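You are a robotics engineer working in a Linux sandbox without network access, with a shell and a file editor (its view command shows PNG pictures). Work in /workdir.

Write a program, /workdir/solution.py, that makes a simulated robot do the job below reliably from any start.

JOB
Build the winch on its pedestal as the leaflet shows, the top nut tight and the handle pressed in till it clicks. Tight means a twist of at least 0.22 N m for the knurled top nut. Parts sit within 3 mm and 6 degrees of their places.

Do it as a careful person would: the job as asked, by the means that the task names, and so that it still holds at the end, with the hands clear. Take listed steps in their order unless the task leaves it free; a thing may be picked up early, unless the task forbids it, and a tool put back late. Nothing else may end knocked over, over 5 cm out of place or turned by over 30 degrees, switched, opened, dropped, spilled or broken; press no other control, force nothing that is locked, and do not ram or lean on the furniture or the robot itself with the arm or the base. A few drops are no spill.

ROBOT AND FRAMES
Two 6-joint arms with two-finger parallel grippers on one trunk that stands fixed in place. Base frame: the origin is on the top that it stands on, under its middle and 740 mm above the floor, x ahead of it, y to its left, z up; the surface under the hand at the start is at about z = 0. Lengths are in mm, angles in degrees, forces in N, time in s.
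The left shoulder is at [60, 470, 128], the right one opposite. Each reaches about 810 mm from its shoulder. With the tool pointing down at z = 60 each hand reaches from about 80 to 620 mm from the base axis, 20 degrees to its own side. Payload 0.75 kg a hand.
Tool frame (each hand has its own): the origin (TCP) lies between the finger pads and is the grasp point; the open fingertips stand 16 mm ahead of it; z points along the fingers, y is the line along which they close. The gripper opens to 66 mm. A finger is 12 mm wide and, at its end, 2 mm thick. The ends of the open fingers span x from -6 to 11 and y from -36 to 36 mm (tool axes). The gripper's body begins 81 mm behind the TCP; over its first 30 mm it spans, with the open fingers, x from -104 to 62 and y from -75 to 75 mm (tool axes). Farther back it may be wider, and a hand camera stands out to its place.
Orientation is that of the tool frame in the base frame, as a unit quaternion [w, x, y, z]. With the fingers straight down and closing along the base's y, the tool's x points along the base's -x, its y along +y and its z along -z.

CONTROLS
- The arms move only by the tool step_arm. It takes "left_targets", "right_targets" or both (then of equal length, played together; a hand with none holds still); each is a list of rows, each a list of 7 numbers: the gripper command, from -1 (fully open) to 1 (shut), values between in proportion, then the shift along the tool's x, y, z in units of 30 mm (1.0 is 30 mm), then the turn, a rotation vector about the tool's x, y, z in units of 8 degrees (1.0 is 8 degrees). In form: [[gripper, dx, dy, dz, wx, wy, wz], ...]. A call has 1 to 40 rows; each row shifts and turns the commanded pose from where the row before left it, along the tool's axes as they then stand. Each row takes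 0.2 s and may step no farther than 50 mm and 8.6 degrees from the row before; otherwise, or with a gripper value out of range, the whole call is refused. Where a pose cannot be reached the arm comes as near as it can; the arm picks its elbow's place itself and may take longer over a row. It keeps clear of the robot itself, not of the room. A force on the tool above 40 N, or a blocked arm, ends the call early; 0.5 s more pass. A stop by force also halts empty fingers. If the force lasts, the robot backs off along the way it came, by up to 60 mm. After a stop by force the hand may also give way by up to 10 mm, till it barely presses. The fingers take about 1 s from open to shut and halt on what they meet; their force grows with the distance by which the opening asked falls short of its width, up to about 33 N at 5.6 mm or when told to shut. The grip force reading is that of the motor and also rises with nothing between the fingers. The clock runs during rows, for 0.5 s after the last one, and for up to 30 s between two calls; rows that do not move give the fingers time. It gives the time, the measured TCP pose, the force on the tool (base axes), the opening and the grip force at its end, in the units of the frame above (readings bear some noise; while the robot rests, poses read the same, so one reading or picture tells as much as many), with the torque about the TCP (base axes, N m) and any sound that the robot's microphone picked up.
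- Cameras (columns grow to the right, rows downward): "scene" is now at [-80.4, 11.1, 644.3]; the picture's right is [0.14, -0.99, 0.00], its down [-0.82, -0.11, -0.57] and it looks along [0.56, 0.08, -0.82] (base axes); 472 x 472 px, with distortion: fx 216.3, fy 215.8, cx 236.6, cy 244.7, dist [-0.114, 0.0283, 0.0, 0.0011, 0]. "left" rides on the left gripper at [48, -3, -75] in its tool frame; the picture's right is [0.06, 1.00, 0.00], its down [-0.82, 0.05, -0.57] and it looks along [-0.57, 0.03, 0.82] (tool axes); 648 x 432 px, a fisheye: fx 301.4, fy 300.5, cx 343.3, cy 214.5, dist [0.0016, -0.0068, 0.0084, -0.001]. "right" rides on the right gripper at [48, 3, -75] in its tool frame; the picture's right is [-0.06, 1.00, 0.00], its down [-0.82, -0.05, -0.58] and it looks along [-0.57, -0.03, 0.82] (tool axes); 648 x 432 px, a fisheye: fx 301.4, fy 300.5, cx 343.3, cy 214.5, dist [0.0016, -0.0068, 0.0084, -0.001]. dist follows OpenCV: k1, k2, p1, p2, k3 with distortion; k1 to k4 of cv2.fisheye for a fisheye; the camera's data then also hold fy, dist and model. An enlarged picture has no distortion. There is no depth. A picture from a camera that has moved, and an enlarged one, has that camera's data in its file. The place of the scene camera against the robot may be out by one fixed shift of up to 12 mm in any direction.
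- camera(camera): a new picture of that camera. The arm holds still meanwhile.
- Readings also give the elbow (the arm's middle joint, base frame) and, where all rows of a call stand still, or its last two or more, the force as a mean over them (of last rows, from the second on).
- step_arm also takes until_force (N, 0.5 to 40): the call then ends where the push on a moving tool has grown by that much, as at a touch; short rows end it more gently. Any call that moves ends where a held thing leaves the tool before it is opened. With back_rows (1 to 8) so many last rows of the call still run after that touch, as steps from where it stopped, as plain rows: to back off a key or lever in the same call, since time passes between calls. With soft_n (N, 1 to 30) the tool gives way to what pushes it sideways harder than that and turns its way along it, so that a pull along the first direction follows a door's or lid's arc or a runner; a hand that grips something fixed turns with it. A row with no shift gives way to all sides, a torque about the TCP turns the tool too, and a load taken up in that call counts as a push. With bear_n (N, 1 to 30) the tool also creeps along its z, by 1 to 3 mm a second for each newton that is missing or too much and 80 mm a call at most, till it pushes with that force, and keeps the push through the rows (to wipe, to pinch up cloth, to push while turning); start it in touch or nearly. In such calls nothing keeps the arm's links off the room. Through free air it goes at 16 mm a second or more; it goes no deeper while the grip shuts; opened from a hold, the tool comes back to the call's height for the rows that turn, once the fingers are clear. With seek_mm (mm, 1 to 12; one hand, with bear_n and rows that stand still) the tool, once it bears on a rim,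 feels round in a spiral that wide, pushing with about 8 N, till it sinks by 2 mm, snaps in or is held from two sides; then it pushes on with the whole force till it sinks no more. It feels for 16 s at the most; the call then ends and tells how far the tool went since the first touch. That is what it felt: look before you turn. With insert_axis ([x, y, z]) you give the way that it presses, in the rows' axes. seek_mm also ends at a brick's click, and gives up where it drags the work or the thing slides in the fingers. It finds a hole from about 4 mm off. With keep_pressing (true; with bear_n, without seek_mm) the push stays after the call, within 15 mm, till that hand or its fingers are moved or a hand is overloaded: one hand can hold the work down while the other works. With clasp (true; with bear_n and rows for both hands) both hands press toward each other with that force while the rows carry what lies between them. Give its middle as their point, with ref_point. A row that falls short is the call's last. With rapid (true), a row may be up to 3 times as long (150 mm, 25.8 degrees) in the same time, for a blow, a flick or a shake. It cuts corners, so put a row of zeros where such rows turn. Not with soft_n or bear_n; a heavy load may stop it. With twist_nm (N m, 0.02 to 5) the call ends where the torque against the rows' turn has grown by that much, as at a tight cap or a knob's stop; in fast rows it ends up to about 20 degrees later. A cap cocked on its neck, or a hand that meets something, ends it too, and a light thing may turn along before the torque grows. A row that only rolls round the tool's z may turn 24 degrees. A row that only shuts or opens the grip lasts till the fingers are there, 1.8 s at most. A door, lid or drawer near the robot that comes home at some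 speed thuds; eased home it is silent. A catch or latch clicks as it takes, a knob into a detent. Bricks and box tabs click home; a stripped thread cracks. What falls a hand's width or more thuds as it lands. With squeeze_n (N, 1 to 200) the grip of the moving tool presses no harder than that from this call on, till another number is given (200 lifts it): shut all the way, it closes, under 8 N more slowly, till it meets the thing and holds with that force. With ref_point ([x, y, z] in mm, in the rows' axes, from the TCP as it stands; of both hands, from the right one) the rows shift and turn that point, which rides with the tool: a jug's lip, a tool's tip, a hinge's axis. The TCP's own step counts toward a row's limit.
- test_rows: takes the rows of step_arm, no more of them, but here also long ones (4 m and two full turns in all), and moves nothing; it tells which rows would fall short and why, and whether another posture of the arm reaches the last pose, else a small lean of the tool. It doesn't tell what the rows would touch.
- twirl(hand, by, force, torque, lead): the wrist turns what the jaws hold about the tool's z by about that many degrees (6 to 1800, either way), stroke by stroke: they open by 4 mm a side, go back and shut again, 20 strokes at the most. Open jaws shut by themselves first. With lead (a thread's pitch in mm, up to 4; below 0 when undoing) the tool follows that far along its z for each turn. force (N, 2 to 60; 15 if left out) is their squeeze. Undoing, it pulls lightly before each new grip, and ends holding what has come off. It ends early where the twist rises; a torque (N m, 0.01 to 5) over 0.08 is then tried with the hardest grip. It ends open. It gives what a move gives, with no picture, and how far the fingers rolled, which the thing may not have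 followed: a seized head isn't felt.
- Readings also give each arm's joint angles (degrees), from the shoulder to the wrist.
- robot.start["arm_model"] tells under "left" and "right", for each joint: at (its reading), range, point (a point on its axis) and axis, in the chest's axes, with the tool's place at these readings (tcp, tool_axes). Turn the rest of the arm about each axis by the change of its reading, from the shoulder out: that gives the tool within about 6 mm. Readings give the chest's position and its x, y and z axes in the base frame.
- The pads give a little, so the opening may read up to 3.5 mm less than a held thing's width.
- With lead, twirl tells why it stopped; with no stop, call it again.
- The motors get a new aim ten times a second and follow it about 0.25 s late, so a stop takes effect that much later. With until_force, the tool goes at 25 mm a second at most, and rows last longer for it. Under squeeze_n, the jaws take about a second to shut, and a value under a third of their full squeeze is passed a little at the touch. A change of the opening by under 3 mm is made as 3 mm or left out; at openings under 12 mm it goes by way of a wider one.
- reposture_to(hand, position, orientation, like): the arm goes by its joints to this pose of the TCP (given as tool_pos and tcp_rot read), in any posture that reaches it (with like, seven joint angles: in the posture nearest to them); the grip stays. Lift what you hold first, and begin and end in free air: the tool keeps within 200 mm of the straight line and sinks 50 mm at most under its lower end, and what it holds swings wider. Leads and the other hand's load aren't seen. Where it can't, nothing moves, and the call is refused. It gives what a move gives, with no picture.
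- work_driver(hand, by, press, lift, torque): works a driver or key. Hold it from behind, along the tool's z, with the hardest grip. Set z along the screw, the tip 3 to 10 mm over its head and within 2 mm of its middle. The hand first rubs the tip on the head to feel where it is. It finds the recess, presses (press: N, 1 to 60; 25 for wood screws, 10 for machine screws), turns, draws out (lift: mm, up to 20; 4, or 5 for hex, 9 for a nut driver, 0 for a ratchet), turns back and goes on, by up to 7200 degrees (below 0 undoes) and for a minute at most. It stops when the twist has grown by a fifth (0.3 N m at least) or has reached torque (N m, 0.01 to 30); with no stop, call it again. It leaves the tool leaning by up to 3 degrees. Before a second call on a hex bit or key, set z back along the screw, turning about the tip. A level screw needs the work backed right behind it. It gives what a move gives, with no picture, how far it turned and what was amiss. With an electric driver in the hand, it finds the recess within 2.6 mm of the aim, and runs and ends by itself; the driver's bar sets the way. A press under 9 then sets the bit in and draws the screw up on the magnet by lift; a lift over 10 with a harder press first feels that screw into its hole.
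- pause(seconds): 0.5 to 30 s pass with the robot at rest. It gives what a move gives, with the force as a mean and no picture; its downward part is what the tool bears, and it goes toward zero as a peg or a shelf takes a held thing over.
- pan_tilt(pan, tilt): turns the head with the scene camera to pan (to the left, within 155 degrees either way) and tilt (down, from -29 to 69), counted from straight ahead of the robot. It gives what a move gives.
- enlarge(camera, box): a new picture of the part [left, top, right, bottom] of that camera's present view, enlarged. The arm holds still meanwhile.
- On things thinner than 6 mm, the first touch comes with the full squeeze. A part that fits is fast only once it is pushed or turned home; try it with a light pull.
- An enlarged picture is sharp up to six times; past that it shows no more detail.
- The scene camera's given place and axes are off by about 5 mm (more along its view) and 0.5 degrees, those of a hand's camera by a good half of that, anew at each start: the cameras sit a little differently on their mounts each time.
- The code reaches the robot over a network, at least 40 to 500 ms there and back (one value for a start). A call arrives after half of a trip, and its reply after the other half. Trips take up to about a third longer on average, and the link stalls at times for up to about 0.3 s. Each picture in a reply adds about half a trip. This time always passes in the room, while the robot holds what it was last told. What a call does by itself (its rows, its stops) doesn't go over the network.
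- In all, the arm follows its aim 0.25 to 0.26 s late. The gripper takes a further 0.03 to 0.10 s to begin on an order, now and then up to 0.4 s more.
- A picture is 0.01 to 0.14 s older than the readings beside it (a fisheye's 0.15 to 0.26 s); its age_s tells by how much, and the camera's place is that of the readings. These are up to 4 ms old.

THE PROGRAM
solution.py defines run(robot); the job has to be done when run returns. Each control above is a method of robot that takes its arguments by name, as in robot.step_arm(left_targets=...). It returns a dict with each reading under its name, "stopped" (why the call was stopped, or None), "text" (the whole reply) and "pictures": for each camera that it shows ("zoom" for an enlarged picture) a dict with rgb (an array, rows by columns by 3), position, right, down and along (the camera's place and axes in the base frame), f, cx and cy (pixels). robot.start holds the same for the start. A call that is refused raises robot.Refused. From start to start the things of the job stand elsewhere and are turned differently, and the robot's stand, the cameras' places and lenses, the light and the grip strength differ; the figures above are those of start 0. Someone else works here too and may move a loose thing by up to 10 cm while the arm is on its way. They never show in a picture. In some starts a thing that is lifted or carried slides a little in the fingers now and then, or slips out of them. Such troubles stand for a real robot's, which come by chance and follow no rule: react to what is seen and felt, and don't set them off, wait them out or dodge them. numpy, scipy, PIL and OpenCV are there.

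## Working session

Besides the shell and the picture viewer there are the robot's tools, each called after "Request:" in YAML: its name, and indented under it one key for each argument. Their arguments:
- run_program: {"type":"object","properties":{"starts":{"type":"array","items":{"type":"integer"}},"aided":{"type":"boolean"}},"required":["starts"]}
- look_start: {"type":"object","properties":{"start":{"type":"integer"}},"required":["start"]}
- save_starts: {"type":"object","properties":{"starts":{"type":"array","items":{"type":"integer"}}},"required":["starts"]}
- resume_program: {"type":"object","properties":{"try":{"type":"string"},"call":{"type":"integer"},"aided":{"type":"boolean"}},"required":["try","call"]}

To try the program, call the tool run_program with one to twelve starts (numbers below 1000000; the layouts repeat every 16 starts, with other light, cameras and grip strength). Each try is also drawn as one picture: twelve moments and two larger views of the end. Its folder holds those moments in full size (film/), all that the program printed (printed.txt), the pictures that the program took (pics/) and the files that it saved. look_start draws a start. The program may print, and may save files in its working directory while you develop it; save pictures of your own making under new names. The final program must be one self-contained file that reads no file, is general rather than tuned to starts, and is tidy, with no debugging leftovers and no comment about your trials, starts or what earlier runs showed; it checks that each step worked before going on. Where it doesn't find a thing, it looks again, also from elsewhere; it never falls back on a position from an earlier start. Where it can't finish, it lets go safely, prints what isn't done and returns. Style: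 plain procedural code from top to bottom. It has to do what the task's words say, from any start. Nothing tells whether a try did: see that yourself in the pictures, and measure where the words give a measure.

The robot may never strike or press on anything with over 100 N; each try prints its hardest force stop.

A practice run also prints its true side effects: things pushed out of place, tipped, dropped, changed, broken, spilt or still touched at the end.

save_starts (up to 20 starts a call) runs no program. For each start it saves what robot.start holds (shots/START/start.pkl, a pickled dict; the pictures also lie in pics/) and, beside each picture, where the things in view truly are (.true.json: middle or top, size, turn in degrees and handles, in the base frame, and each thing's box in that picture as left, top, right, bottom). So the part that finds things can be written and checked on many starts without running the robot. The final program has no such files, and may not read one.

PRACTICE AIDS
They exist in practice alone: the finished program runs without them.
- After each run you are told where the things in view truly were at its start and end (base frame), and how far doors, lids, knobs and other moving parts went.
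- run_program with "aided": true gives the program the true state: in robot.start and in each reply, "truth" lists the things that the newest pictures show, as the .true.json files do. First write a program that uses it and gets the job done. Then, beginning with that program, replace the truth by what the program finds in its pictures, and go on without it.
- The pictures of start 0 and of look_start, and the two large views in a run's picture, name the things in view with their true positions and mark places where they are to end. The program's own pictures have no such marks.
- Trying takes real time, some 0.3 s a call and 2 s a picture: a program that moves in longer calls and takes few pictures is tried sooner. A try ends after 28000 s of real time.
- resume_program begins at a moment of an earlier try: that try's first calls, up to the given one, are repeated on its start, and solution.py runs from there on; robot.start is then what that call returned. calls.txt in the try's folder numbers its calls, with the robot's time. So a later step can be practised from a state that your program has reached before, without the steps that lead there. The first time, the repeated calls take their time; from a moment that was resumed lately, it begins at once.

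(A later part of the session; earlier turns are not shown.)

View /workdir/runs/051_start64/film.png

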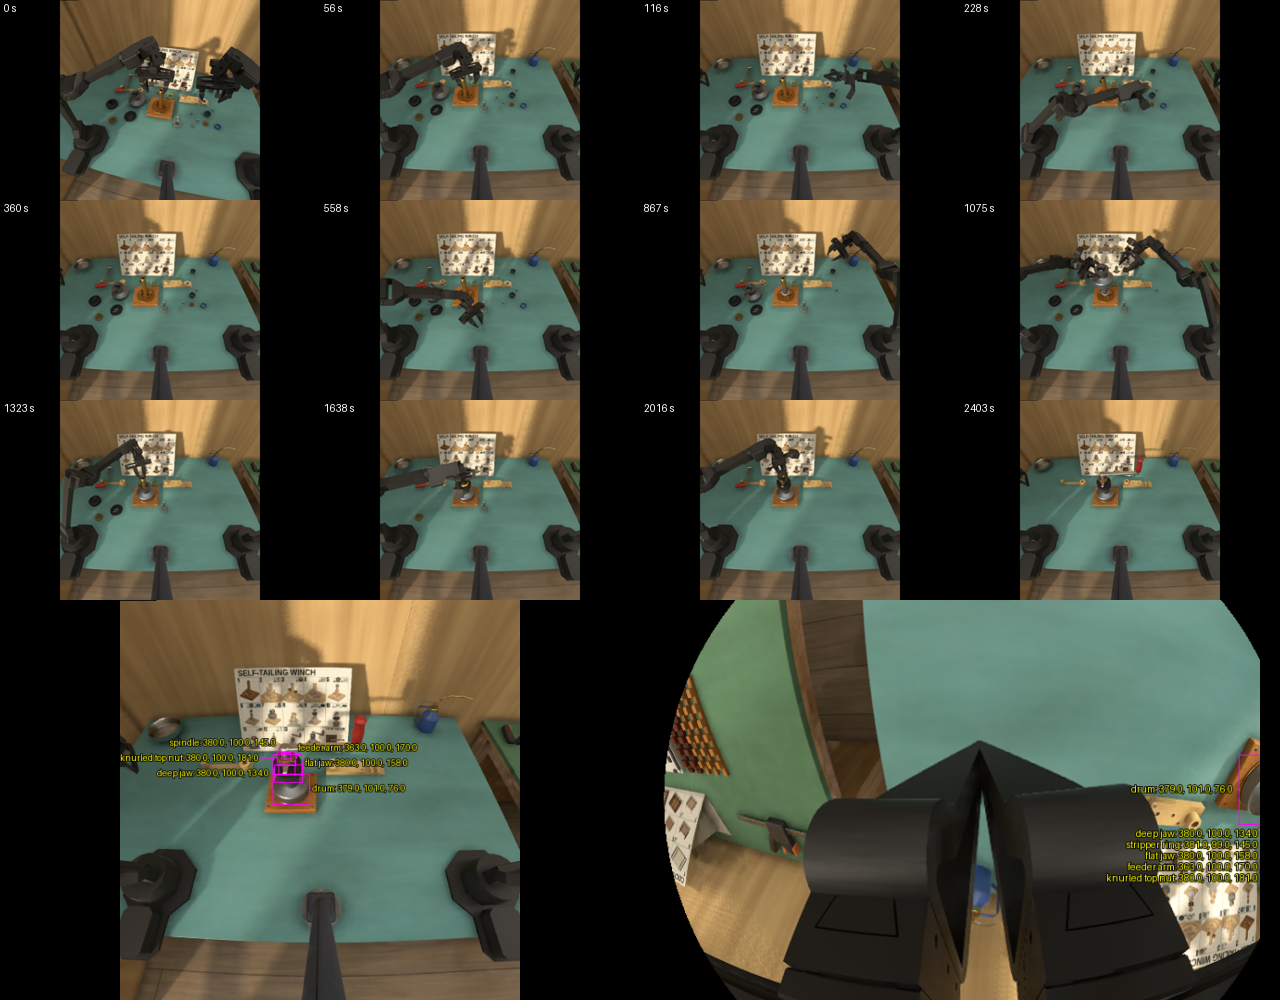

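Request:
run_program:
  starts: [200,201,202,203,204,205,206,207]
  aided: false

```text
start 200: the program ran to its end; ended at 2841 s after 1239 calls; force stops 0; side effects: none; picture: runs/052_start200/film.png
truly, at the start (base frame, mm): gear pin middle [434.0, -210.0, 15.0], turned 99.0 degrees; gear middle [335.0, -80.0, 6.0], turned -84.0 degrees; gear pin middle [213.0, -59.0, 15.0], turned -95.0 degrees; gear middle [350.0, -320.0, 6.0], turned 149.0 degrees; pawl middle [314.0, -162.0, 7.0], turned -128.0 degrees; pawl middle [391.0, -234.0, 7.0], turned -167.0 degrees; pawl middle [283.0, 116.0, 7.0], turned -44.0 degrees; pawl middle [450.0, -91.0, 7.0], turned -72.0 degrees; drum washer middle [494.0, -186.0, 14.0], turned -91.0 degrees; roller cage middle [221.0, 97.0, 12.0], turned 148.0 degrees; roller cage middle [245.0, -119.0, 12.0], turned 93.0 degrees; spacer middle [147.0, -178.0, 5.0], turned 114.0 degrees; drum middle [386.0, 292.0, 50.0], turned -98.0 degrees; deep jaw middle [294.0, 514.0, 17.0], turned 79.0 degrees; stripper ring middle [253.0, 195.0, 5.0], turned 82.0 degrees; flat jaw middle [94.0, 272.0, 8.0], turned 87.0 degrees
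truly, at the end (base frame, mm): gear pin middle [380.0, 65.0, 40.0], turned 176.0 degrees; gear middle [380.0, 135.0, 43.0], turned -134.0 degrees; gear pin middle [380.0, 135.0, 40.0], turned -104.0 degrees; gear middle [380.0, 65.0, 43.0], turned 179.0 degrees; pawl middle [229.0, -311.0, 9.0], turned -74.0 degrees; pawl middle [351.0, 79.0, 40.0], turned -39.0 degrees; pawl middle [410.0, 122.0, 40.0], turned 141.0 degrees; roller cage middle [380.0, 100.0, 69.0], turned -172.0 degrees; roller cage middle [380.0, 100.0, 103.0], turned 100.0 degrees; spacer middle [380.0, 100.0, 86.0], turned -93.0 degrees; drum middle [380.0, 99.0, 76.0], turned 107.0 degrees; deep jaw middle [294.0, 514.0, 17.0], turned 79.0 degrees; stripper ring middle [253.0, 195.0, 5.0], turned 82.0 degrees; flat jaw middle [94.0, 272.0, 8.0], turned 87.0 degrees; feeder arm middle [506.0, 28.0, 5.0], turned -134.0 degrees; spindle middle [495.0, -45.0, 65.0], turned -90.0 degrees
Not done: no hand can take the pawl. Still to fit: pawl, deep jaw, ring, flat jaw, feeder, nut, spindle, handle.

start 201: the program ran to its end; ended at 2351 s after 1120 calls; force stops 0; side effects: none; picture: runs/052_start201/film.png
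truly, at the start (base frame, mm): gear pin middle [150.0, -329.0, 15.0], turned 145.0 degrees; gear middle [293.0, -71.0, 6.0], turned -67.0 degrees; gear pin middle [236.0, -2.0, 15.0], turned -79.0 degrees; gear middle [88.0, 50.0, 6.0], turned 179.0 degrees; pawl middle [144.0, 47.0, 7.0], turned -3.0 degrees; pawl middle [389.0, 99.0, 7.0], turned -1.0 degrees; pawl middle [175.0, -183.0, 7.0], turned 47.0 degrees; pawl middle [94.0, -111.0, 7.0], turned -178.0 degrees; drum washer middle [395.0, -204.0, 15.0], turned -90.0 degrees; roller cage middle [-2.0, 175.0, 12.0], turned 152.0 degrees; roller cage middle [141.0, 205.0, 12.0], turned -90.0 degrees; spacer middle [202.0, -241.0, 5.0], turned -47.0 degrees; drum middle [299.0, 341.0, 50.0], turned 116.0 degrees; deep jaw middle [376.0, 565.0, 17.0], turned -50.0 degrees; stripper ring middle [147.0, 283.0, 5.0], turned -96.0 degrees; flat jaw middle [18.0, 276.0, 8.0], turned -14.0 degrees
truly, at the end (base frame, mm): gear pin middle [280.0, 64.0, 40.0], turned -13.0 degrees; gear middle [280.0, 134.0, 43.0], turned -112.0 degrees; gear pin middle [280.0, 135.0, 40.0], turned 125.0 degrees; gear middle [280.0, 64.0, 43.0], turned 135.0 degrees; pawl middle [310.0, 122.0, 40.0], turned 141.0 degrees; pawl middle [254.0, 98.0, 128.0], turned -89.0 degrees; pawl middle [250.0, 78.0, 40.0], turned -39.0 degrees; pawl middle [307.0, 100.0, 128.0], turned 91.0 degrees; drum washer middle [280.0, 100.0, 54.0], turned -124.0 degrees; roller cage middle [280.0, 100.0, 69.0], turned 98.0 degrees; roller cage middle [280.0, 100.0, 103.0], turned 165.0 degrees; spacer middle [280.0, 100.0, 86.0], turned 106.0 degrees; drum middle [280.0, 99.0, 76.0], turned 91.0 degrees; deep jaw middle [281.0, 100.0, 134.0], turned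 -130.0 degrees; stripper ring middle [281.0, 100.0, 145.0], turned -164.0 degrees; flat jaw middle [280.0, 101.0, 158.0], turned -76.0 degrees

start 202: the program ran to its end; ended at 3319 s after 1527 calls; force stops 0; side effects: none; picture: runs/052_start202/film.png
truly, at the start (base frame, mm): gear pin middle [574.0, 21.0, 15.0], turned 56.0 degrees; gear middle [103.0, -134.0, 6.0], turned -62.0 degrees; gear middle [201.0, -220.0, 6.0], turned -155.0 degrees; pawl middle [173.0, -144.0, 7.0], turned 62.0 degrees; pawl middle [541.0, 12.0, 7.0], turned 121.0 degrees; pawl middle [243.0, -102.0, 7.0], turned -163.0 degrees; pawl middle [267.0, -152.0, 7.0], turned -20.0 degrees; drum washer middle [495.0, -204.0, 15.0], turned -90.0 degrees; roller cage middle [397.0, -34.0, 12.0], turned 75.0 degrees; roller cage middle [286.0, -40.0, 12.0], turned -14.0 degrees; spacer middle [659.0, -141.0, 5.0], turned -147.0 degrees; drum middle [373.0, 320.0, 50.0], turned -158.0 degrees; deep jaw middle [383.0, 465.0, 17.0], turned -83.0 degrees; stripper ring middle [137.0, 95.0, 5.0], turned 26.0 degrees; flat jaw middle [183.0, 249.0, 8.0], turned -114.0 degrees; feeder arm middle [523.0, -337.0, 5.0], turned 53.0 degrees
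truly, at the end (base frame, mm): gear pin middle [381.0, 65.0, 40.0], turned 148.0 degrees; gear middle [380.0, 136.0, 43.0], turned -22.0 degrees; gear middle [381.0, 65.0, 43.0], turned 69.0 degrees; pawl middle [350.0, 78.0, 40.0], turned -39.0 degrees; pawl middle [405.0, 99.0, 128.0], turned 86.0 degrees; pawl middle [410.0, 122.0, 40.0], turned 140.0 degrees; pawl middle [353.0, 102.0, 128.0], turned -91.0 degrees; roller cage middle [380.0, 100.0, 103.0], turned 70.0 degrees; roller cage middle [380.0, 100.0, 69.0], turned 34.0 degrees; spacer middle [380.0, 100.0, 86.0], turned -162.0 degrees; drum middle [379.0, 101.0, 76.0], turned 86.0 degrees; deep jaw middle [381.0, 100.0, 134.0], turned 138.0 degrees; stripper ring middle [381.0, 101.0, 145.0], turned -165.0 degrees; flat jaw middle [380.0, 100.0, 158.0], turned -145.0 degrees; feeder arm middle [363.0, 100.0, 170.0], turned -89.0 degrees; spindle middle [380.0, 100.0, 145.0], turned -11.0 degrees

start 203: the program ran to its end; ended at 2391 s after 1238 calls; force stops 0; side effects: none; picture: runs/052_start203/film.png
truly, at the start (base frame, mm): gear pin middle [594.0, -118.0, 15.0], turned -150.0 degrees; gear middle [355.0, -220.0, 6.0], turned 137.0 degrees; gear pin middle [406.0, -64.0, 15.0], turned -59.0 degrees; gear middle [263.0, -294.0, 6.0], turned -3.0 degrees; pawl middle [231.0, 80.0, 7.0], turned -32.0 degrees; pawl middle [182.0, 296.0, 7.0], turned 172.0 degrees; pawl middle [520.0, -24.0, 7.0], turned 174.0 degrees; pawl middle [240.0, 1.0, 7.0], turned 150.0 degrees; drum washer middle [445.0, -154.0, 15.0], turned -90.0 degrees; roller cage middle [211.0, -137.0, 12.0], turned 18.0 degrees; roller cage middle [79.0, 94.0, 12.0], turned 74.0 degrees; spacer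 middle [224.0, -64.0, 5.0], turned 78.0 degrees; drum middle [351.0, 353.0, 50.0], turned -94.0 degrees; deep jaw middle [341.0, 576.0, 17.0], turned -44.0 degrees; stripper ring middle [190.0, 219.0, 5.0], turned 150.0 degrees; flat jaw middle [45.0, 238.0, 8.0], turned 116.0 degrees
truly, at the end (base frame, mm): gear middle [330.0, 115.0, 43.0], turned -22.0 degrees; gear pin middle [329.0, 185.0, 40.0], turned -147.0 degrees; gear middle [329.0, 185.0, 43.0], turned -45.0 degrees; pawl middle [356.0, 150.0, 128.0], turned 90.0 degrees; pawl middle [300.0, 128.0, 40.0], turned -39.0 degrees; pawl middle [359.0, 171.0, 40.0], turned 140.0 degrees; drum washer middle [330.0, 150.0, 54.0], turned -105.0 degrees; roller cage middle [330.0, 150.0, 103.0], turned 0.0 degrees; roller cage middle [330.0, 150.0, 69.0], turned 109.0 degrees; spacer middle [330.0, 150.0, 86.0], turned -41.0 degrees; drum middle [329.0, 150.0, 76.0], turned -90.0 degrees; deep jaw middle [330.0, 150.0, 134.0], turned 125.0 degrees; stripper ring middle [329.0, 150.0, 145.0], turned 136.0 degrees; flat jaw middle [330.0, 150.0, 158.0], turned -8.0 degrees; feeder arm middle [313.0, 150.0, 170.0], turned -90.0 degrees; spindle middle [330.0, 150.0, 145.0], turned -119.0 degrees

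start 204: the program ran to its end; ended at 2341 s after 1255 calls; force stops 0; side effects: none; picture: runs/052_start204/film.png
truly, at the start (base frame, mm): gear pin middle [212.0, -218.0, 15.0], turned 6.0 degrees; gear middle [205.0, -91.0, 6.0], turned -28.0 degrees; gear pin middle [506.0, 216.0, 15.0], turned 131.0 degrees; gear middle [148.0, -322.0, 6.0], turned 105.0 degrees; pawl middle [478.0, 124.0, 7.0], turned 125.0 degrees; pawl middle [386.0, -66.0, 7.0], turned 148.0 degrees; pawl middle [373.0, -150.0, 7.0], turned 149.0 degrees; pawl middle [527.0, -184.0, 7.0], turned -75.0 degrees; drum washer middle [445.0, -204.0, 15.0], turned -90.0 degrees; roller cage middle [273.0, -52.0, 12.0], turned 149.0 degrees; roller cage middle [192.0, 9.0, 12.0], turned -82.0 degrees; spacer middle [333.0, -226.0, 5.0], turned -80.0 degrees; drum middle [350.0, 246.0, 50.0], turned 125.0 degrees; deep jaw middle [258.0, 430.0, 17.0], turned -91.0 degrees; stripper ring middle [145.0, 157.0, 5.0], turned 158.0 degrees; flat jaw middle [189.0, 582.0, 8.0], turned -49.0 degrees
truly, at the end (base frame, mm): gear pin middle [330.0, 65.0, 40.0], turned -146.0 degrees; gear middle [330.0, 135.0, 43.0], turned -45.0 degrees; gear pin middle [330.0, 135.0, 40.0], turned -72.0 degrees; gear middle [331.0, 65.0, 43.0], turned -66.0 degrees; pawl middle [304.0, 99.0, 128.0], turned -89.0 degrees; pawl middle [360.0, 122.0, 40.0], turned 141.0 degrees; roller cage middle [330.0, 100.0, 103.0], turned 149.0 degrees; roller cage middle [330.0, 100.0, 69.0], turned -110.0 degrees; spacer middle [330.0, 100.0, 86.0], turned -110.0 degrees; drum middle [330.0, 99.0, 76.0], turned 90.0 degrees; deep jaw middle [330.0, 99.0, 134.0], turned 116.0 degrees; stripper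 ring middle [331.0, 99.0, 145.0], turned 62.0 degrees; flat jaw middle [331.0, 100.0, 158.0], turned 115.0 degrees; feeder arm middle [313.0, 100.0, 170.0], turned -91.0 degrees; spindle middle [330.0, 100.0, 145.0], turned -89.0 degrees; knurled top nut middle [330.0, 100.0, 181.0], turned -91.0 degrees

start 205: the program ran to its end; ended at 2629 s after 1322 calls; force stops 0; side effects: none; picture: runs/052_start205/film.png
truly, at the start (base frame, mm): gear pin middle [508.0, -152.0, 15.0], turned -169.0 degrees; gear middle [317.0, -79.0, 6.0], turned 126.0 degrees; gear pin middle [440.0, -31.0, 15.0], turned 2.0 degrees; gear middle [216.0, -279.0, 6.0], turned -65.0 degrees; pawl middle [224.0, -232.0, 7.0], turned -37.0 degrees; pawl middle [216.0, -4.0, 7.0], turned -52.0 degrees; pawl middle [145.0, -237.0, 7.0], turned -59.0 degrees; pawl middle [170.0, -332.0, 7.0], turned 167.0 degrees; drum washer middle [443.0, -257.0, 15.0], turned -90.0 degrees; roller cage middle [133.0, -8.0, 12.0], turned -158.0 degrees; roller cage middle [360.0, -305.0, 12.0], turned 170.0 degrees; spacer middle [541.0, -321.0, 5.0], turned 173.0 degrees; drum middle [309.0, 367.0, 50.0], turned 7.0 degrees; deep jaw middle [543.0, 385.0, 17.0], turned -179.0 degrees; stripper ring middle [331.0, 239.0, 5.0], turned 159.0 degrees; flat jaw middle [34.0, 268.0, 8.0], turned 54.0 degrees
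truly, at the end (base frame, mm): gear middle [330.0, 15.0, 43.0], turned -179.0 degrees; gear pin middle [330.0, 86.0, 40.0], turned -13.0 degrees; gear middle [330.0, 86.0, 43.0], turned 91.0 degrees; pawl middle [303.0, 50.0, 128.0], turned -91.0 degrees; pawl middle [359.0, 72.0, 40.0], turned 141.0 degrees; pawl middle [300.0, 28.0, 40.0], turned -39.0 degrees; pawl middle [356.0, 50.0, 128.0], turned 90.0 degrees; drum washer middle [330.0, 50.0, 54.0], turned 150.0 degrees; roller cage middle [330.0, 50.0, 103.0], turned 61.0 degrees; roller cage middle [330.0, 50.0, 69.0], turned -89.0 degrees; drum middle [329.0, 50.0, 76.0], turned 90.0 degrees; deep jaw middle [330.0, 50.0, 134.0], turned 6.0 degrees; stripper ring middle [330.0, 49.0, 145.0], turned -84.0 degrees; flat jaw middle [330.0, 50.0, 158.0], turned -101.0 degrees; feeder arm middle [313.0, 51.0, 170.0], turned -90.0 degrees; spindle middle [330.0, 50.0, 145.0], turned 28.0 degrees

start 206: the program ran to its end; ended at 2681 s after 1312 calls; force stops 0; side effects: none; picture: runs/052_start206/film.png
truly, at the start (base frame, mm): gear pin middle [501.0, 93.0, 4.0], turned 170.0 degrees; gear middle [527.0, -77.0, 6.0], turned -149.0 degrees; gear pin middle [273.0, -8.0, 15.0], turned -23.0 degrees; gear middle [274.0, -267.0, 6.0], turned 58.0 degrees; pawl middle [284.0, -454.0, 7.0], turned 63.0 degrees; pawl middle [347.0, -167.0, 7.0], turned -90.0 degrees; pawl middle [405.0, -245.0, 7.0], turned 23.0 degrees; pawl middle [115.0, -70.0, 7.0], turned -101.0 degrees; drum washer middle [495.0, -304.0, 15.0], turned -90.0 degrees; roller cage middle [218.0, -39.0, 12.0], turned 169.0 degrees; roller cage middle [363.0, -455.0, 12.0], turned -42.0 degrees; spacer middle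 [275.0, -135.0, 5.0], turned 104.0 degrees; drum middle [364.0, 193.0, 50.0], turned -80.0 degrees; deep jaw middle [326.0, 346.0, 17.0], turned -84.0 degrees; stripper ring middle [85.0, 175.0, 5.0], turned 173.0 degrees; flat jaw middle [184.0, 338.0, 8.0], turned -104.0 degrees
truly, at the end (base frame, mm): gear pin middle [380.0, -35.0, 40.0], turned 34.0 degrees; gear middle [379.0, 35.0, 43.0], turned 90.0 degrees; drum middle [381.0, 0.0, 76.0], turned -90.0 degrees; deep jaw middle [380.0, 0.0, 134.0], turned 138.0 degrees; flat jaw middle [380.0, 1.0, 158.0], turned 64.0 degrees; feeder arm middle [363.0, 1.0, 170.0], turned -91.0 degrees; spindle middle [380.0, 0.0, 145.0], turned 31.0 degrees; knurled top nut middle [380.0, 0.0, 181.0], turned 151.0 degrees; lock-in handle middle [382.0, -97.0, 252.0], turned -89.0 degrees

start 207: the program ran to its end; ended at 2316 s after 1167 calls; force stops 0; side effects: none; picture: runs/052_start207/film.png
truly, at the start (base frame, mm): gear pin middle [539.0, 72.0, 15.0], turned -13.0 degrees; gear middle [495.0, 12.0, 6.0], turned -112.0 degrees; gear pin middle [552.0, -175.0, 15.0], turned -176.0 degrees; gear middle [262.0, -164.0, 6.0], turned -155.0 degrees; pawl middle [318.0, -145.0, 7.0], turned -52.0 degrees; pawl middle [263.0, 67.0, 7.0], turned -36.0 degrees; pawl middle [169.0, -198.0, 7.0], turned 98.0 degrees; pawl middle [510.0, -56.0, 7.0], turned 167.0 degrees; drum washer middle [495.0, -304.0, 15.0], turned -90.0 degrees; roller cage middle [476.0, -399.0, 12.0], turned -129.0 degrees; roller cage middle [215.0, -424.0, 12.0], turned -155.0 degrees; spacer middle [235.0, -47.0, 5.0], turned 64.0 degrees; drum middle [353.0, 197.0, 50.0], turned -94.0 degrees; deep jaw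 middle [407.0, 324.0, 17.0], turned -83.0 degrees; stripper ring middle [134.0, 13.0, 5.0], turned 82.0 degrees; flat jaw middle [175.0, 305.0, 8.0], turned -120.0 degrees
truly, at the end (base frame, mm): gear pin middle [380.0, 35.0, 40.0], turned -128.0 degrees; gear middle [379.0, -36.0, 43.0], turned -112.0 degrees; gear middle [379.0, 36.0, 43.0], turned -178.0 degrees; pawl middle [355.0, -2.0, 128.0], turned -87.0 degrees; pawl middle [409.0, 22.0, 40.0], turned 141.0 degrees; pawl middle [350.0, -22.0, 40.0], turned -39.0 degrees; roller cage middle [380.0, 0.0, 69.0], turned -62.0 degrees; roller cage middle [380.0, 0.0, 103.0], turned 91.0 degrees; spacer middle [380.0, 0.0, 86.0], turned -5.0 degrees; drum middle [381.0, 0.0, 76.0], turned -86.0 degrees; deep jaw middle [380.0, 0.0, 134.0], turned -117.0 degrees; stripper ring middle [380.0, 0.0, 145.0], turned -31.0 degrees; flat jaw middle [380.0, 0.0, 158.0], turned -5.0 degrees; feeder arm middle [363.0, 0.0, 170.0], turned -90.0 degrees; spindle middle [380.0, 0.0, 145.0], turned 103.0 degrees; knurled top nut middle [380.0, 0.0, 181.0], turned -47.0 degrees
```

```bash
cd /workdir; cp solution.py /tmp/final_052.py; ls runs/052_start200; ls runs/052_start200/pics | wc -l; tail -5 runs/052_start200/calls.txt | cut -c1-300; cat src/00_head.py src/90_run.py
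```

```text
calls.txt
film
film.png
pics
printed.txt
solution.py
956
1235 2804.2 s step_arm
1236 2804.3 s enlarge
1237 2807.0 s step_arm
1238 2807.1 s enlarge
1239 2841.2 s step_arm
"""Builds the self-tailing winch on its pedestal, part by part as the leaflet shows."""
import contextlib
import itertools
import re

import cv2
import numpy as np
from numpy.linalg import inv, norm
from scipy.optimize import least_squares
from scipy.spatial.distance import cdist
from scipy.spatial.transform import Rotation
from debug import *  #D

# ---------------------------------------------------------------- the robot
HANDS = ('left', 'right')
OTHER = {'left': 'right', 'right': 'left'}
SHOULDER = {'left': np.array([60., 470, 128]), 'right': np.array([60., -470, 128])}
TURN_SIGN = {'left': -1, 'right': 1}
UPPER_ARM, FOREARM, HAND_LENGTH = (60, 0, 300), 300, 200
JOINT_RANGE = np.array([[-60, -100, 21, -150, 14, -174], [150, 68, 176, 150, 125, 174]])
PARK_POSTURE = np.array([5., -35, 108, 0, 100, 0])
MAST = [[-45, 0, 0, 0, 0, 72, 700], [0, 0, 0, 0, 0, 58, 130]]
HEAD_POSES = ((0, 58), (15, 52), (-15, 52))
JOINT_SETS = np.array(list(itertools.product((0, 1), repeat=6)))[1:]
FREE_AIR, MARGINS = 28, (4, 2.5, 1)
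ESCAPE_STEPS = np.array([12 * np.array(step) / norm(step) for step in itertools.product((-1, 0, 1), (-1, 0, 1), (0, 1))
                         if any(step)])
# The joints sag: the links' weights (kg), each joint's softness, and its play (at rest, per degree of sag).
LINK_WEIGHTS = (0.24, 0.3, 0.67)
SOFTNESS = np.array([0, 0.137, 0.0865, 0.42, 0.324, 0])
PLAY = np.array([[0.26, 0.06, 0.27, 0.13, 0.12, 0.22], [0, 0.47, 0.3, 0.05, 0, 0]])
JITTER = np.array([0.08, 0.1, 0.12, 0.12, 0.15, 0.15])
# How far the six joint readings, the shoulder's place and the camera's seat may be out.
ERROR_SPREAD = np.array([3.] * 6 + [12, 12, 5] + [5] * 3 + [1.2] * 3)
MAP_SCALE, VIEW_REACH = 1.5, 330
WORK_AREA = [(-50, -570, 0), (780, -570, 0), (780, 700, 0), (-50, 700, 0)]
LOOKOUTS = np.array([(x, y) for y, way in ((470, 1), (200, -1), (-70, 1), (-340, -1)) for x in (140, 350, 560)[::way]])
# The rounds of a search: from where the hands look, and the least merit of a find.
ROUNDS = [(LOOKOUTS, 0.6), (LOOKOUTS + (-70, 90), 0.55), (LOOKOUTS + (60, -90), 0.5)]
FAINTEST_EDGE = 0.004
SEARCH_PATTERN = [(0, 0)] * 2 + [(r * np.cos(a), r * np.sin(a)) for r, n in ((1.3, 6), (2.6, 10))
                                 for a in np.arange(n) * 2 * np.pi / n]

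# The gripping face of a finger (x, z in the hand's frame), whose end is at z = 16.
PAD = np.array([(-1.9, 16), (8.1, 16), (13, 0), (-7.6, 0)])

# ---------------------------------------------------------------- the pedestal, from the foot of its post
POST_TOP, BOSS_TOP, POCKET_TOP = 183.1, 37.3, 38
LEVELS = (0, 20, 25)
BOSSES = ((0, 35), (0, -35))
BASE_POCKETS = ((29.9, 22.1, 141), (-29.9, -22.1, -39))
DRUM_POCKETS = ((0, 26, 180), (0, -26, 0))
# The room (radius, top) that the finished winch takes up.
WINCH = ((60, 62), (42, 158), (25, 190))

# ---------------------------------------------------------------- the parts, each from the middle of its foot
# section: the cut (radius, height) through a round part, over its top from the inside to the outside.
# width: across the fingers.  bite: how far the fingers reach down over the top.  leans: of the hand, camera side up.
# turns: the hand's headings against the part.  alike: the turn after which the part looks the same (any, if left out).
# wall: a grip on the underside (how far off the axis, how much deeper, how wide).  over: the part that it is fitted to.
SMALL_LEANS = (35, 40, 30, -30, -40)
ALL_LEANS = (0, 10, -10, 20, -20, 30, -30, 40, -40, 45, -45, 50, -50, 60, -60, 70, -70)
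RIGHTING_LEANS = (40, -40, 45, -45, 50, -50, 55, -55, 60, -60)
RING_LEANS = (40, 25, 10, 0, -15, -30, -40)
KINDS = {
    'pedestal': dict(section=[(0, 120), (8.39, 120), (8.39, 181.6), (9.65, POST_TOP), (13.73, POST_TOP), (14.95, 181.6),
                              (14.95, 50), (18, 50), (18, 25), (61.9, 25), (61.9, 20)],
                     alike=180),
    'pin': dict(section=[(0, 30), (3, 30), (4, 29), (4, 1)],
                width=8, bite=10, leans=SMALL_LEANS),
    'gear': dict(section=[(4.25, 0), (4.25, 12), (16, 12), (16, 0)],
                 width=31.5, bite=8, leans=SMALL_LEANS, turns=(11.25,), alike=22.5),
    'pawl': dict(section=[(0, 14), (8.5, 14), (8.5, 0)],
                 width=17, bite=6.5, leans=SMALL_LEANS, turns=(90, -90), alike=360),
    'washer': dict(section=[(15.25, 1), (15.25, 4), (16.25, 5), (24.45, 5), (24.95, 4.5), (24.95, 0.5)],
                   width=50, bite=7, leans=(45,) + RING_LEANS),
    'cage': dict(section=[(15.35, 1), (15.35, 23), (16.35, 24), (20.5, 24), (21, 23.5), (21, 0.5)],
                 width=42, bite=13, leans=(45,) + RING_LEANS),
    'spacer': dict(section=[(15.3, 1), (15.3, 9), (16.3, 10), (19.95, 10), (20.45, 9.5), (20.45, 0.5)],
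                   width=41, bite=7, leans=(45,) + RING_LEANS),
    'drum': dict(section=[(21.3, 31), (21.3, 89), (22.3, 90), (39, 90), (39, 86), (31, 83), (28, 79), (28, 48),
                          (30, 45), (57, 33.5), (59.9, 29.5), (59.9, 0)],
                 width=56, bite=30, leans=(-80,), turns=range(0, 180, 15), alike=180, over='cage', weight=0.5),
    'deep jaw': dict(section=[(15.3, 22), (15.3, 33), (16.3, 34), (21, 34), (22, 33), (22, 24), (42, 19), (42, 0),
                              (37, 0), (37, 18)],
                     width=44, bite=7.5, leans=RING_LEANS, wall=(39.2, 4.5, 5.7)),
    'ring': dict(section=[(22.3, 1), (22.3, 8), (23.3, 9), (26.95, 9), (27.45, 8.5), (27.45, 0.5)],
                 width=55, bite=6.5, leans=RING_LEANS),
    'flat jaw': dict(section=[(15.3, 1), (15.3, 14), (16.3, 15), (21, 15), (22, 14), (22, 6.3), (42, 4.5), (42, 2.5),
                              (28, 0)],
                     width=44, bite=6.5, leans=RING_LEANS, wall=(27.9, 3.5, 28.2)),
    'feeder': dict(section=[(15.25, 1), (15.25, 8), (16.25, 9), (22.45, 9), (22.95, 8.5), (22.95, 0.5)],
                   width=46, bite=6.5, leans=RING_LEANS, turns=(0, 25, -25, 50, -50, 180, 155, -155, 130, -130),
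                   alike=360),
    'nut': dict(section=[(15.3, 1), (15.3, 11), (16.3, 12), (24.45, 12), (25, 11.5), (25, 0.5)],
                width=50.5, bite=8, leans=(0, -8, -15, 15, -25, 25, -40)),
    'spindle': dict(section=[(0, 104), (8.6, 104), (8.6, 121), (9.6, 122), (11.95, 122), (12.45, 121.5), (12.45, 100),
                             (8, 100), (8, 1)],
                    width=25, bite=13, leans=(-20, -40, 0, 20, 40, 45, -50), over='nut', weight=0.2),
    'handle': dict(section=[(0, 30), (12, 30), (16, 26), (16, 14), (8.3, 14), (8.3, 1), (7, -0.4)],
                   width=19.5, bite=15, leans=(0, -12, 15, -25, 30, -40, 45, -55, 60), turns=(0, 180), alike=360,
                   over='spindle', weight=0.3),
    'knob': dict(section=[(0, 122), (9, 122), (16, 116), (13.3, 106), (15.5, 79), (14, 43)]),
}
EITHER_WAY_UP = ('pin', 'gear', 'pawl', 'washer', 'cage', 'spacer', 'ring', 'nut')
# The handle's bar from the head to the knob (x, half width, underside, top), and where along it its weight lies.
BAR = np.array([(13, 11, 16, 28), (178, 8.5, 29, 41)])
KNOB, BALANCE, BAR_THICKNESS = 192, 128, 13
PAWL_TOP = [(-8, 1.55), (-6, 3.63), (-2.85, 3.63), (7.25, 1.47)]
PAWL_SIDE = [(-8.5, 1.7), (-6.2, 4), (-2.8, 4), (8.5, 1.6)]
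POCKET_RIMS = ([(-10, 2.5), (-6.7, 5.5), (-2.6, 5.5), (10, 2.9)], [(-11.2, 3), (-7.2, 6.7), (-2.5, 6.7), (11.2, 3.8)])

# ---------------------------------------------------------------- how things look
# A colour is its tones less those of the mat round about, and how much they vary.
COLOURS = {
    'steel': ((0.2, 0.29, 0.02), (0.35, 0.11, 0.09)), 'white': ((0.3, 0.28, 0.02), (0.2, 0.1, 0.07)),
    'black': ((-0.2, 0.27, 0), (0.22, 0.1, 0.07)), 'brass': ((0, 0.5, 0.34), (0.35, 0.15, 0.12)),
    'yellow': ((0.1, 0.33, 0.39), (0.25, 0.13, 0.13)), 'blue': ((0, -0.04, -0.24), (0.3, 0.15, 0.1)),
    'red': ((-0.1, 1, 0.03), (0.4, 0.3, 0.15)), 'wood': ((0.2, 0.38, 0.17), (0.25, 0.1, 0.07)),
    'not mat': ((0, 0, 0), (0.4, 0.1, 0.1)),
}
# The colour of a part, and rings (radius, height) on which it shows from above.
PAINT = {
    'drum': ('steel', (31, 90), (52, 36)), 'deep jaw': ('black', (36, 21), (19, 34)), 'cage': ('black', (18, 24)),
    'flat jaw': ('black', (36, 5), (19, 15)), 'ring': ('yellow', (25, 9)), 'nut': ('brass', (20, 12)),
    'gear': ('brass', (9, 12)), 'washer': ('white', (20, 5)), 'spacer': ('blue', (18, 10)),
    'feeder': ('steel', (19, 9)), 'pin': ('steel', (2, 30)), 'pawl': ('steel',), 'spindle': ('steel',),
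}
# The holders and the leaflet as obstacles (see block), and how parts rest in the rack (y, z, roll).
FURNITURE = {
    'rack': [[0, -46, 0, 27, 69, 0, 19], [0, -152, 0, 27, 39, 0, 6], [0, -146, 0, 27, 3, 0, 12],
             [0, -169, 0, 27, 3, 0, 12], [0, 0, 0, 0, 0, 16, 40]],
    'stand': [[0, 0, 0, 0, 0, 21, 22], [0, 0, 0, 23, 23, 0, 4], [0, 85, 0, 12, 70, 0, 5], [0, 158, 0, 12, 9, 0, 34]],
    'leaflet': [[100 + z / 4, 0, 0, 100 - z / 4, 210, 0, z + 15] for z in range(0, 265, 20)],
}
IN_RACK = {'washer': [(-159, 12, 0), (-141, 11.5, -18), (-177, 11.5, 18)], 'spindle': [(0, 4, 0)]}
BIGGEST_FIRST = (['leaflet'], ['rack'], ['drum'], ['handle'], ['stand'], ['spindle', 'deep jaw', 'flat jaw'],
                 ['cage', 'ring', 'nut', 'gear', 'washer', 'spacer', 'feeder'], ['pawl', 'pin'])

# ---------------------------------------------------------------- the leaflet's steps
# The part, what carries it, its seat there (x, y, z, turn), and the heights over the seat at which it is clear of
# the work, at which its close fit begins, and at which it may be let go.
DROPS, DRUM_TURN = (2, 10, 20, 35, 50), 90
STEPS = [dict(zip(('kind', 'on', 'seat', 'clear', 'entry', 'release'), row)) for row in [
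    *[('pin', 'pedestal', (x, y, 25, 0), 12.3, 12.3, (1,)) for x, y in BOSSES],
    *[('gear', 'pedestal', (x, y, BOSS_TOP, 0), 17.7, 17.7, (1,)) for x, y in BOSSES],
    *[('pawl', 'pedestal', (x, y, POCKET_TOP - 5, turn), 5, 5, (1,)) for x, y, turn in BASE_POCKETS],
    *[(kind, 'pedestal', (0, 0, z, 0), POST_TOP - z, POST_TOP - z, DROPS)
      for kind, z in (('washer', 52), ('cage', 57), ('spacer', 81), ('cage', 91))],
    ('drum', 'pedestal', (0, 0, 27, DRUM_TURN), 156, 58, (1,)),
    *[('pawl', 'drum', (x, y, 94, turn), 5, 5, (1,)) for x, y, turn in DRUM_POCKETS],
    ('deep jaw', 'pedestal', (0, 0, 117, 0), 66, 45, DROPS[:2]),
    ('ring', 'pedestal', (0, 0, 141, 0), 42, 10, (2, 5)),
    ('flat jaw', 'pedestal', (0, 0, 151, 0), 32, 32, (1,)),
    ('feeder', 'pedestal', (0, 0, 166, 180), 17, 17, (1,)),
    ('nut', 'pedestal', (0, 0, 181, 0), 2, 2, (0,)),
    ('spindle', 'pedestal', (0, 0, 84, 0), 99, 99, (1,)),
    ('handle', 'pedestal', (0, 0, 192, -90), 14, 14, (2,)),
]]

THREAD_LEAD, NUT_TIGHT, NUT_TWIST = 2, 175, 0.35

ARM, JOB = {}, {}


class Trouble(Exception):
    """A step did not work."""


# ---------------------------------------------------------------- the job

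def clear_hands():
    """Sets what a hand still holds back down, and draws both arms back."""
    for h in HANDS:
        if ARM[h]['thing']:
            park(OTHER[h])
            set_down(h, ARM[h]['thing']['pose'])
    for h in sorted(HANDS, key=lambda h: -hand_pose(h)[2, 3]):
        park(h)


def recover():
    """Clears the hands and looks for what is lost."""
    fear_lost()
    clear_hands()
    hunt()
    JOB['feared'] = []


def persist(action, *arguments):
    """Does a step. After a mishap it recovers and tries again in another way."""
    JOB['tried'], reasons = [], []
    while len(reasons) < 12 and sum('to be seen' in reason for reason in reasons) < 3:
        try:
            if reasons:
                recover()
            return action(*arguments)
        except JOB['mishaps'] as mishap:
            reasons.append(str(mishap))
            note('TROUBLE', reasons[-1], '' if isinstance(mishap, Trouble) else traceback.format_exc())  #D
            note_state('trouble')  #D
    raise Trouble(reasons[-1])


def size_up(handle):
    """The handle lies in the way till the last step, so its pose has to be known well from the first."""
    if handle['state'] == 'lost':
        raise Trouble('no handle is to be seen')
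    look_closely('left' if carry(handle['pose'], grip_point('handle'))[1] > 0 else 'right', handle)


def get_ready():
    """Finds the pedestal, learns where the hands truly are, and finds the parts."""
    JOB['unknown'] = unsurveyed(190, 500)
    clear_hands()
    find_pedestal()
    JOB['unknown'] = unsurveyed(140, JOB['pedestal'][0, 3] + 190)
    for h in HANDS:
        find_fingers(h)
        calibrate(h)
        park(h)
    views = survey()
    JOB['unknown'] = strange_blocks(views) + JOB['unknown'][1:] * missing('leaflet')
    note('strange', len(JOB['unknown']), list(JOB['furniture']), [thing['kind'] for thing in lost_things()])  #D
    if lost_things():
        persist(recover)
    persist(size_up, JOB['things'][-1])


def build():
    """Works through the leaflet's steps."""
    for step in STEPS[JOB['done']:]:
        kind = step['kind']
        note_state('step%02d' % JOB['done'])  #D
        if kind == 'drum':
            persist(make_way)
        if kind == 'deep jaw':
            persist(turn_to, built('drum'), DRUM_TURN)
        persist(fit_part, step)
        JOB['done'] += 1


def run(robot):
    wake_up(robot)
    try:
        get_ready()
        build()
    except JOB['mishaps'] as mishap:
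        print('Not done: %s. Still to fit: %s.' % (mishap, ', '.join(step['kind'] for step in STEPS[JOB['done']:])))
        note('GAVE UP', traceback.format_exc())  #D
    for attempt in range(3):
        with contextlib.suppress(*JOB['mishaps']):
            clear_hands()
            break
    else:
        print('The hands could not be drawn back.')
    note_end()  #D
```

View /workdir/runs/052_start200/film.png

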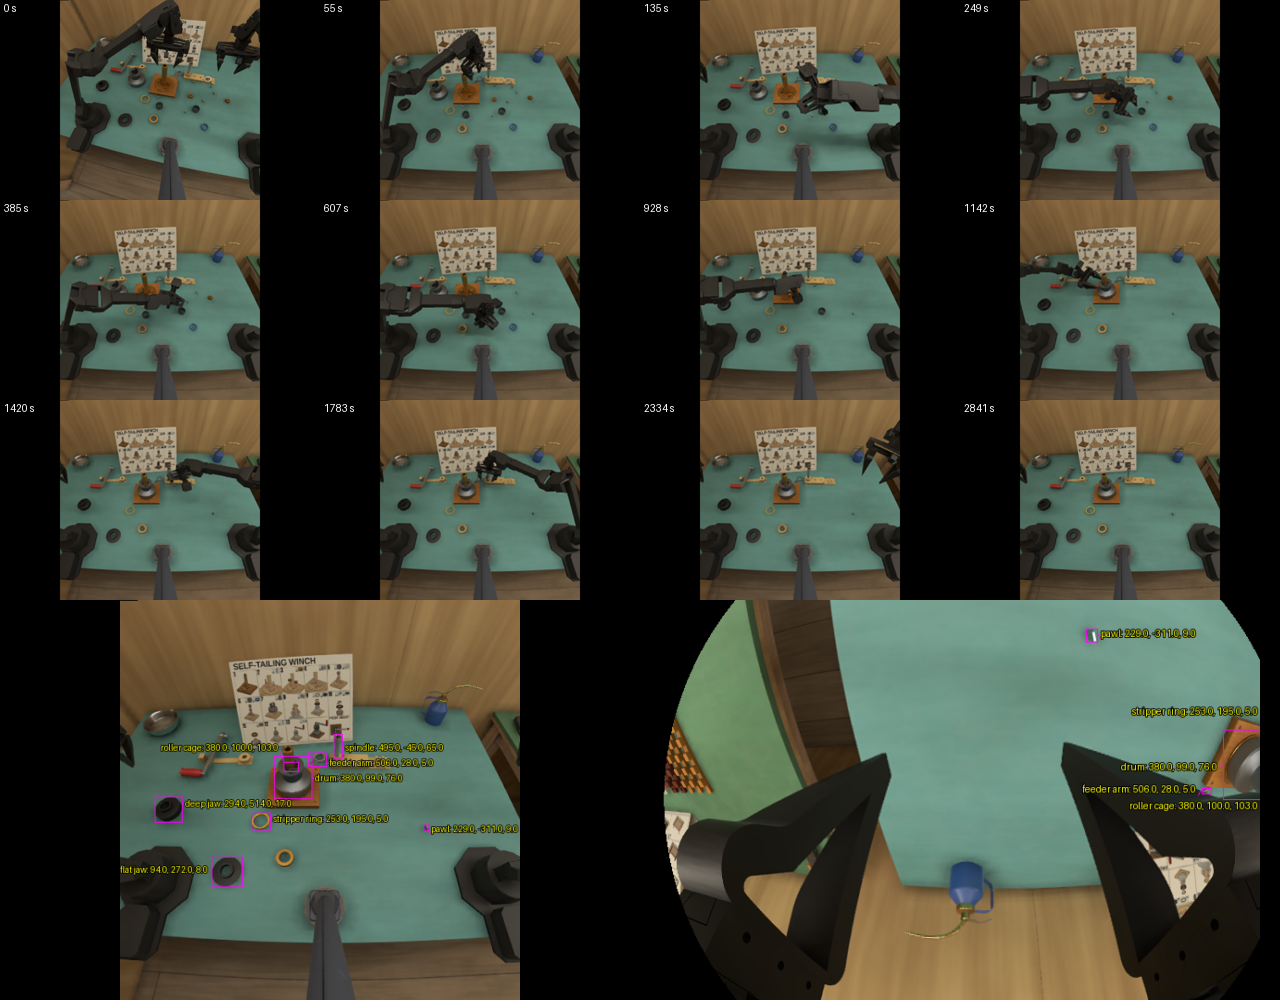

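```bash
cd /workdir; ls -l --time-style=full-iso runs/052_start20*/solution.py runs/052_start20*/calls.txt runs/051_start6[4-6]/solution.py runs/051_start6[4-6]/calls.txt | awk '{print $7,$9}'; ls -l --time-style=full-iso runs/052_start200/pics | awk 'NR%100==2{print $7,$9}'; cat dev/debug.py | head -70; nproc; uptime; env | grep -i thread
```

```text
00:00:00.000000000 runs/051_start64/calls.txt
13:42:45.222978183 runs/051_start64/solution.py
00:00:00.000000000 runs/051_start65/calls.txt
13:42:43.627950708 runs/051_start65/solution.py
00:00:00.000000000 runs/051_start66/calls.txt
13:42:44.713710334 runs/051_start66/solution.py
00:00:00.000000000 runs/052_start200/calls.txt
14:12:13.786766599 runs/052_start200/solution.py
00:00:00.000000000 runs/052_start201/calls.txt
14:12:25.719217037 runs/052_start201/solution.py
00:00:00.000000000 runs/052_start202/calls.txt
14:12:25.811901652 runs/052_start202/solution.py
00:00:00.000000000 runs/052_start203/calls.txt
14:12:13.864695464 runs/052_start203/solution.py
00:00:00.000000000 runs/052_start204/calls.txt
14:12:13.977202957 runs/052_start204/solution.py
00:00:00.000000000 runs/052_start205/calls.txt
14:12:24.406378026 runs/052_start205/solution.py
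00:00:00.000000000 runs/052_start206/calls.txt
14:12:13.115258069 runs/052_start206/solution.py
00:00:00.000000000 runs/052_start207/calls.txt
14:12:25.019286699 runs/052_start207/solution.py
00:00:00.000000000 000_left.json
00:00:00.000000000 1011_zoom.json
00:00:00.000000000 1080_zoom.json
00:00:00.000000000 1154_zoom.json
00:00:00.000000000 1223_zoom.json
00:00:00.000000000 1299_zoom.json
00:00:00.000000000 333_zoom.json
00:00:00.000000000 639_zoom.json
00:00:00.000000000 873_zoom.json
00:00:00.000000000 951_zoom.json
import traceback, numpy as np, pickle, time, os, sys, cv2
np.set_printoptions(precision=2,suppress=True,linewidth=220)
DBG={'pics':[],'log':None,'t':0,'n':0,'truth':None,'calls':0,'keep':False,'fits':0}
def _sol():
    f=sys._getframe(2)
    return f.f_globals
def note(*a):
    if a[0]=='TROUBLE': DBG.setdefault('troubles',[]).append('%d %s'%(DBG['t'],a[1][:50]))
    if DBG['log'] is None: DBG['log']=open('log.txt','a'); DBG['t0']=time.time()
    print('[%4d %4.0f p%d]'%(DBG['t'],time.time()-DBG['t0'],DBG['n']),*[np.round(x,2) if isinstance(x,(float,np.floating)) else x for x in a],file=DBG['log'],flush=True)
def note_call(h,reply):
    DBG['t']=reply['time_s']; DBG['calls']+=1
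    if reply['stopped']: note('STOPPED',h,reply['stopped'])
    for l in reply['text'].split('\n'):
        if l and not l.startswith(('time_s','left_','right_','chest ','head pan','left joints allow','right joints allow','stops so far','stopped in')): note('TEXT',l[:400])
def note_settle(h,k,miss):
    DBG['settle']=(k,miss)
    if DBG.get('verbose'): note('  settle',k,miss)
def note_picture(p,reply):
    p['n']=DBG['n']; DBG['n']+=1
    if reply.get('truth'): DBG['truth']=reply['truth']; p['truth']=reply['truth']
    os.makedirs('fit',exist_ok=True); cv2.imwrite('fit/%03d_raw.jpg'%p['n'],p['rgb'][:,:,::-1],[cv2.IMWRITE_JPEG_QUALITY,92])
    if DBG['keep']:
        os.makedirs('pk',exist_ok=True); pickle.dump(p,open('pk/%03d.pkl'%p['n'],'wb'))
def note_fit(p,seen,edges_from,tag=''):
    g=sys._getframe(1).f_globals
    if not DBG.get('draw',True) or 'n' not in p: return
    E=edges_from(np.linalg.inv(seen)[:3,3],p); u=g['project'](p,g['carry'](seen,E[:,:3])); ok=g['uncovered'](p,u)
    im=p.setdefault('drawn',(255*(p['rgb']/255.)**.7).astype(np.uint8)[:,:,::-1].copy())
    for x,k in zip(u,ok):
        if np.abs(x).max()<5000: cv2.circle(im,(int(x[0]*16),int(x[1]*16)),14,(255,0,255) if k else (0,0,255),-1,cv2.LINE_AA,4)
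    if 'n' not in p: return
    cv2.putText(im,'%d %s'%(p['n'],tag),(3,16),0,0.6,(0,255,255),1,cv2.LINE_AA)
    os.makedirs('fit',exist_ok=True); cv2.imwrite('fit/%03d.jpg'%p['n'],im,[cv2.IMWRITE_JPEG_QUALITY,90])
def note_plan(thing,plan):
    g=plan['grip']; lean=np.degrees(np.arctan2(g[2,0],-g[2,2]))
    note('PLAN',thing['kind'],thing['pose'][:3,3],plan['hand'],'lean %.0f score %.1f'%(lean,plan['score']),{k:float(v) for k,v in plan.items() if k in('angle','seat_spin','release')},plan['relay'][:2,3] if 'relay' in plan else '')
def note_creep(h,change,moved,bias):
    if DBG.get('verbose'): note('    creep',change,moved,bias)
def note_views(views):
    pickle.dump(([{k:(x.round().astype(np.uint8) if k=='rgb' else x) for k,x in v.items() if k in('rgb','fingers','camera','pose','f','cx','cy')} for v in views],sys._getframe(1).f_globals['JOB']['robot'].start.get('truth')),open('views.pkl' if not os.path.exists('step00.pkl') else 'views_%d.pkl'%DBG['t'],'wb'))
def note_state(name):
    g=sys._getframe(1).f_globals
    if name=='trouble': name+='%d'%DBG['t']
    note('STATE',name,'t=%.2f'%DBG['t'])
    pickle.dump(({h:dict(a,reply=None) for h,a in g['ARM'].items()},{k:v for k,v in g['JOB'].items() if k not in('robot','hook','mishaps')},DBG['t']),open(name+'.pkl','wb'))
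def note_end():
    note_state_g=sys._getframe(1).f_globals; J=note_state_g['JOB']
    note('END',J['done']); print('done',J['done'],'real %.0f s'%(time.time()-DBG['t0']),'troubles',DBG.get('troubles',[]))

def note_keep(p,yes):
    if yes: os.makedirs('pk',exist_ok=True); pickle.dump({k:v for k,v in p.items() if k!='drawn'},open('pk/%03d.pkl'%p['n'],'wb'))
2
 15:27:55 up 16:01,  0 users,  load average: 0.08, 0.33, 0.71
```

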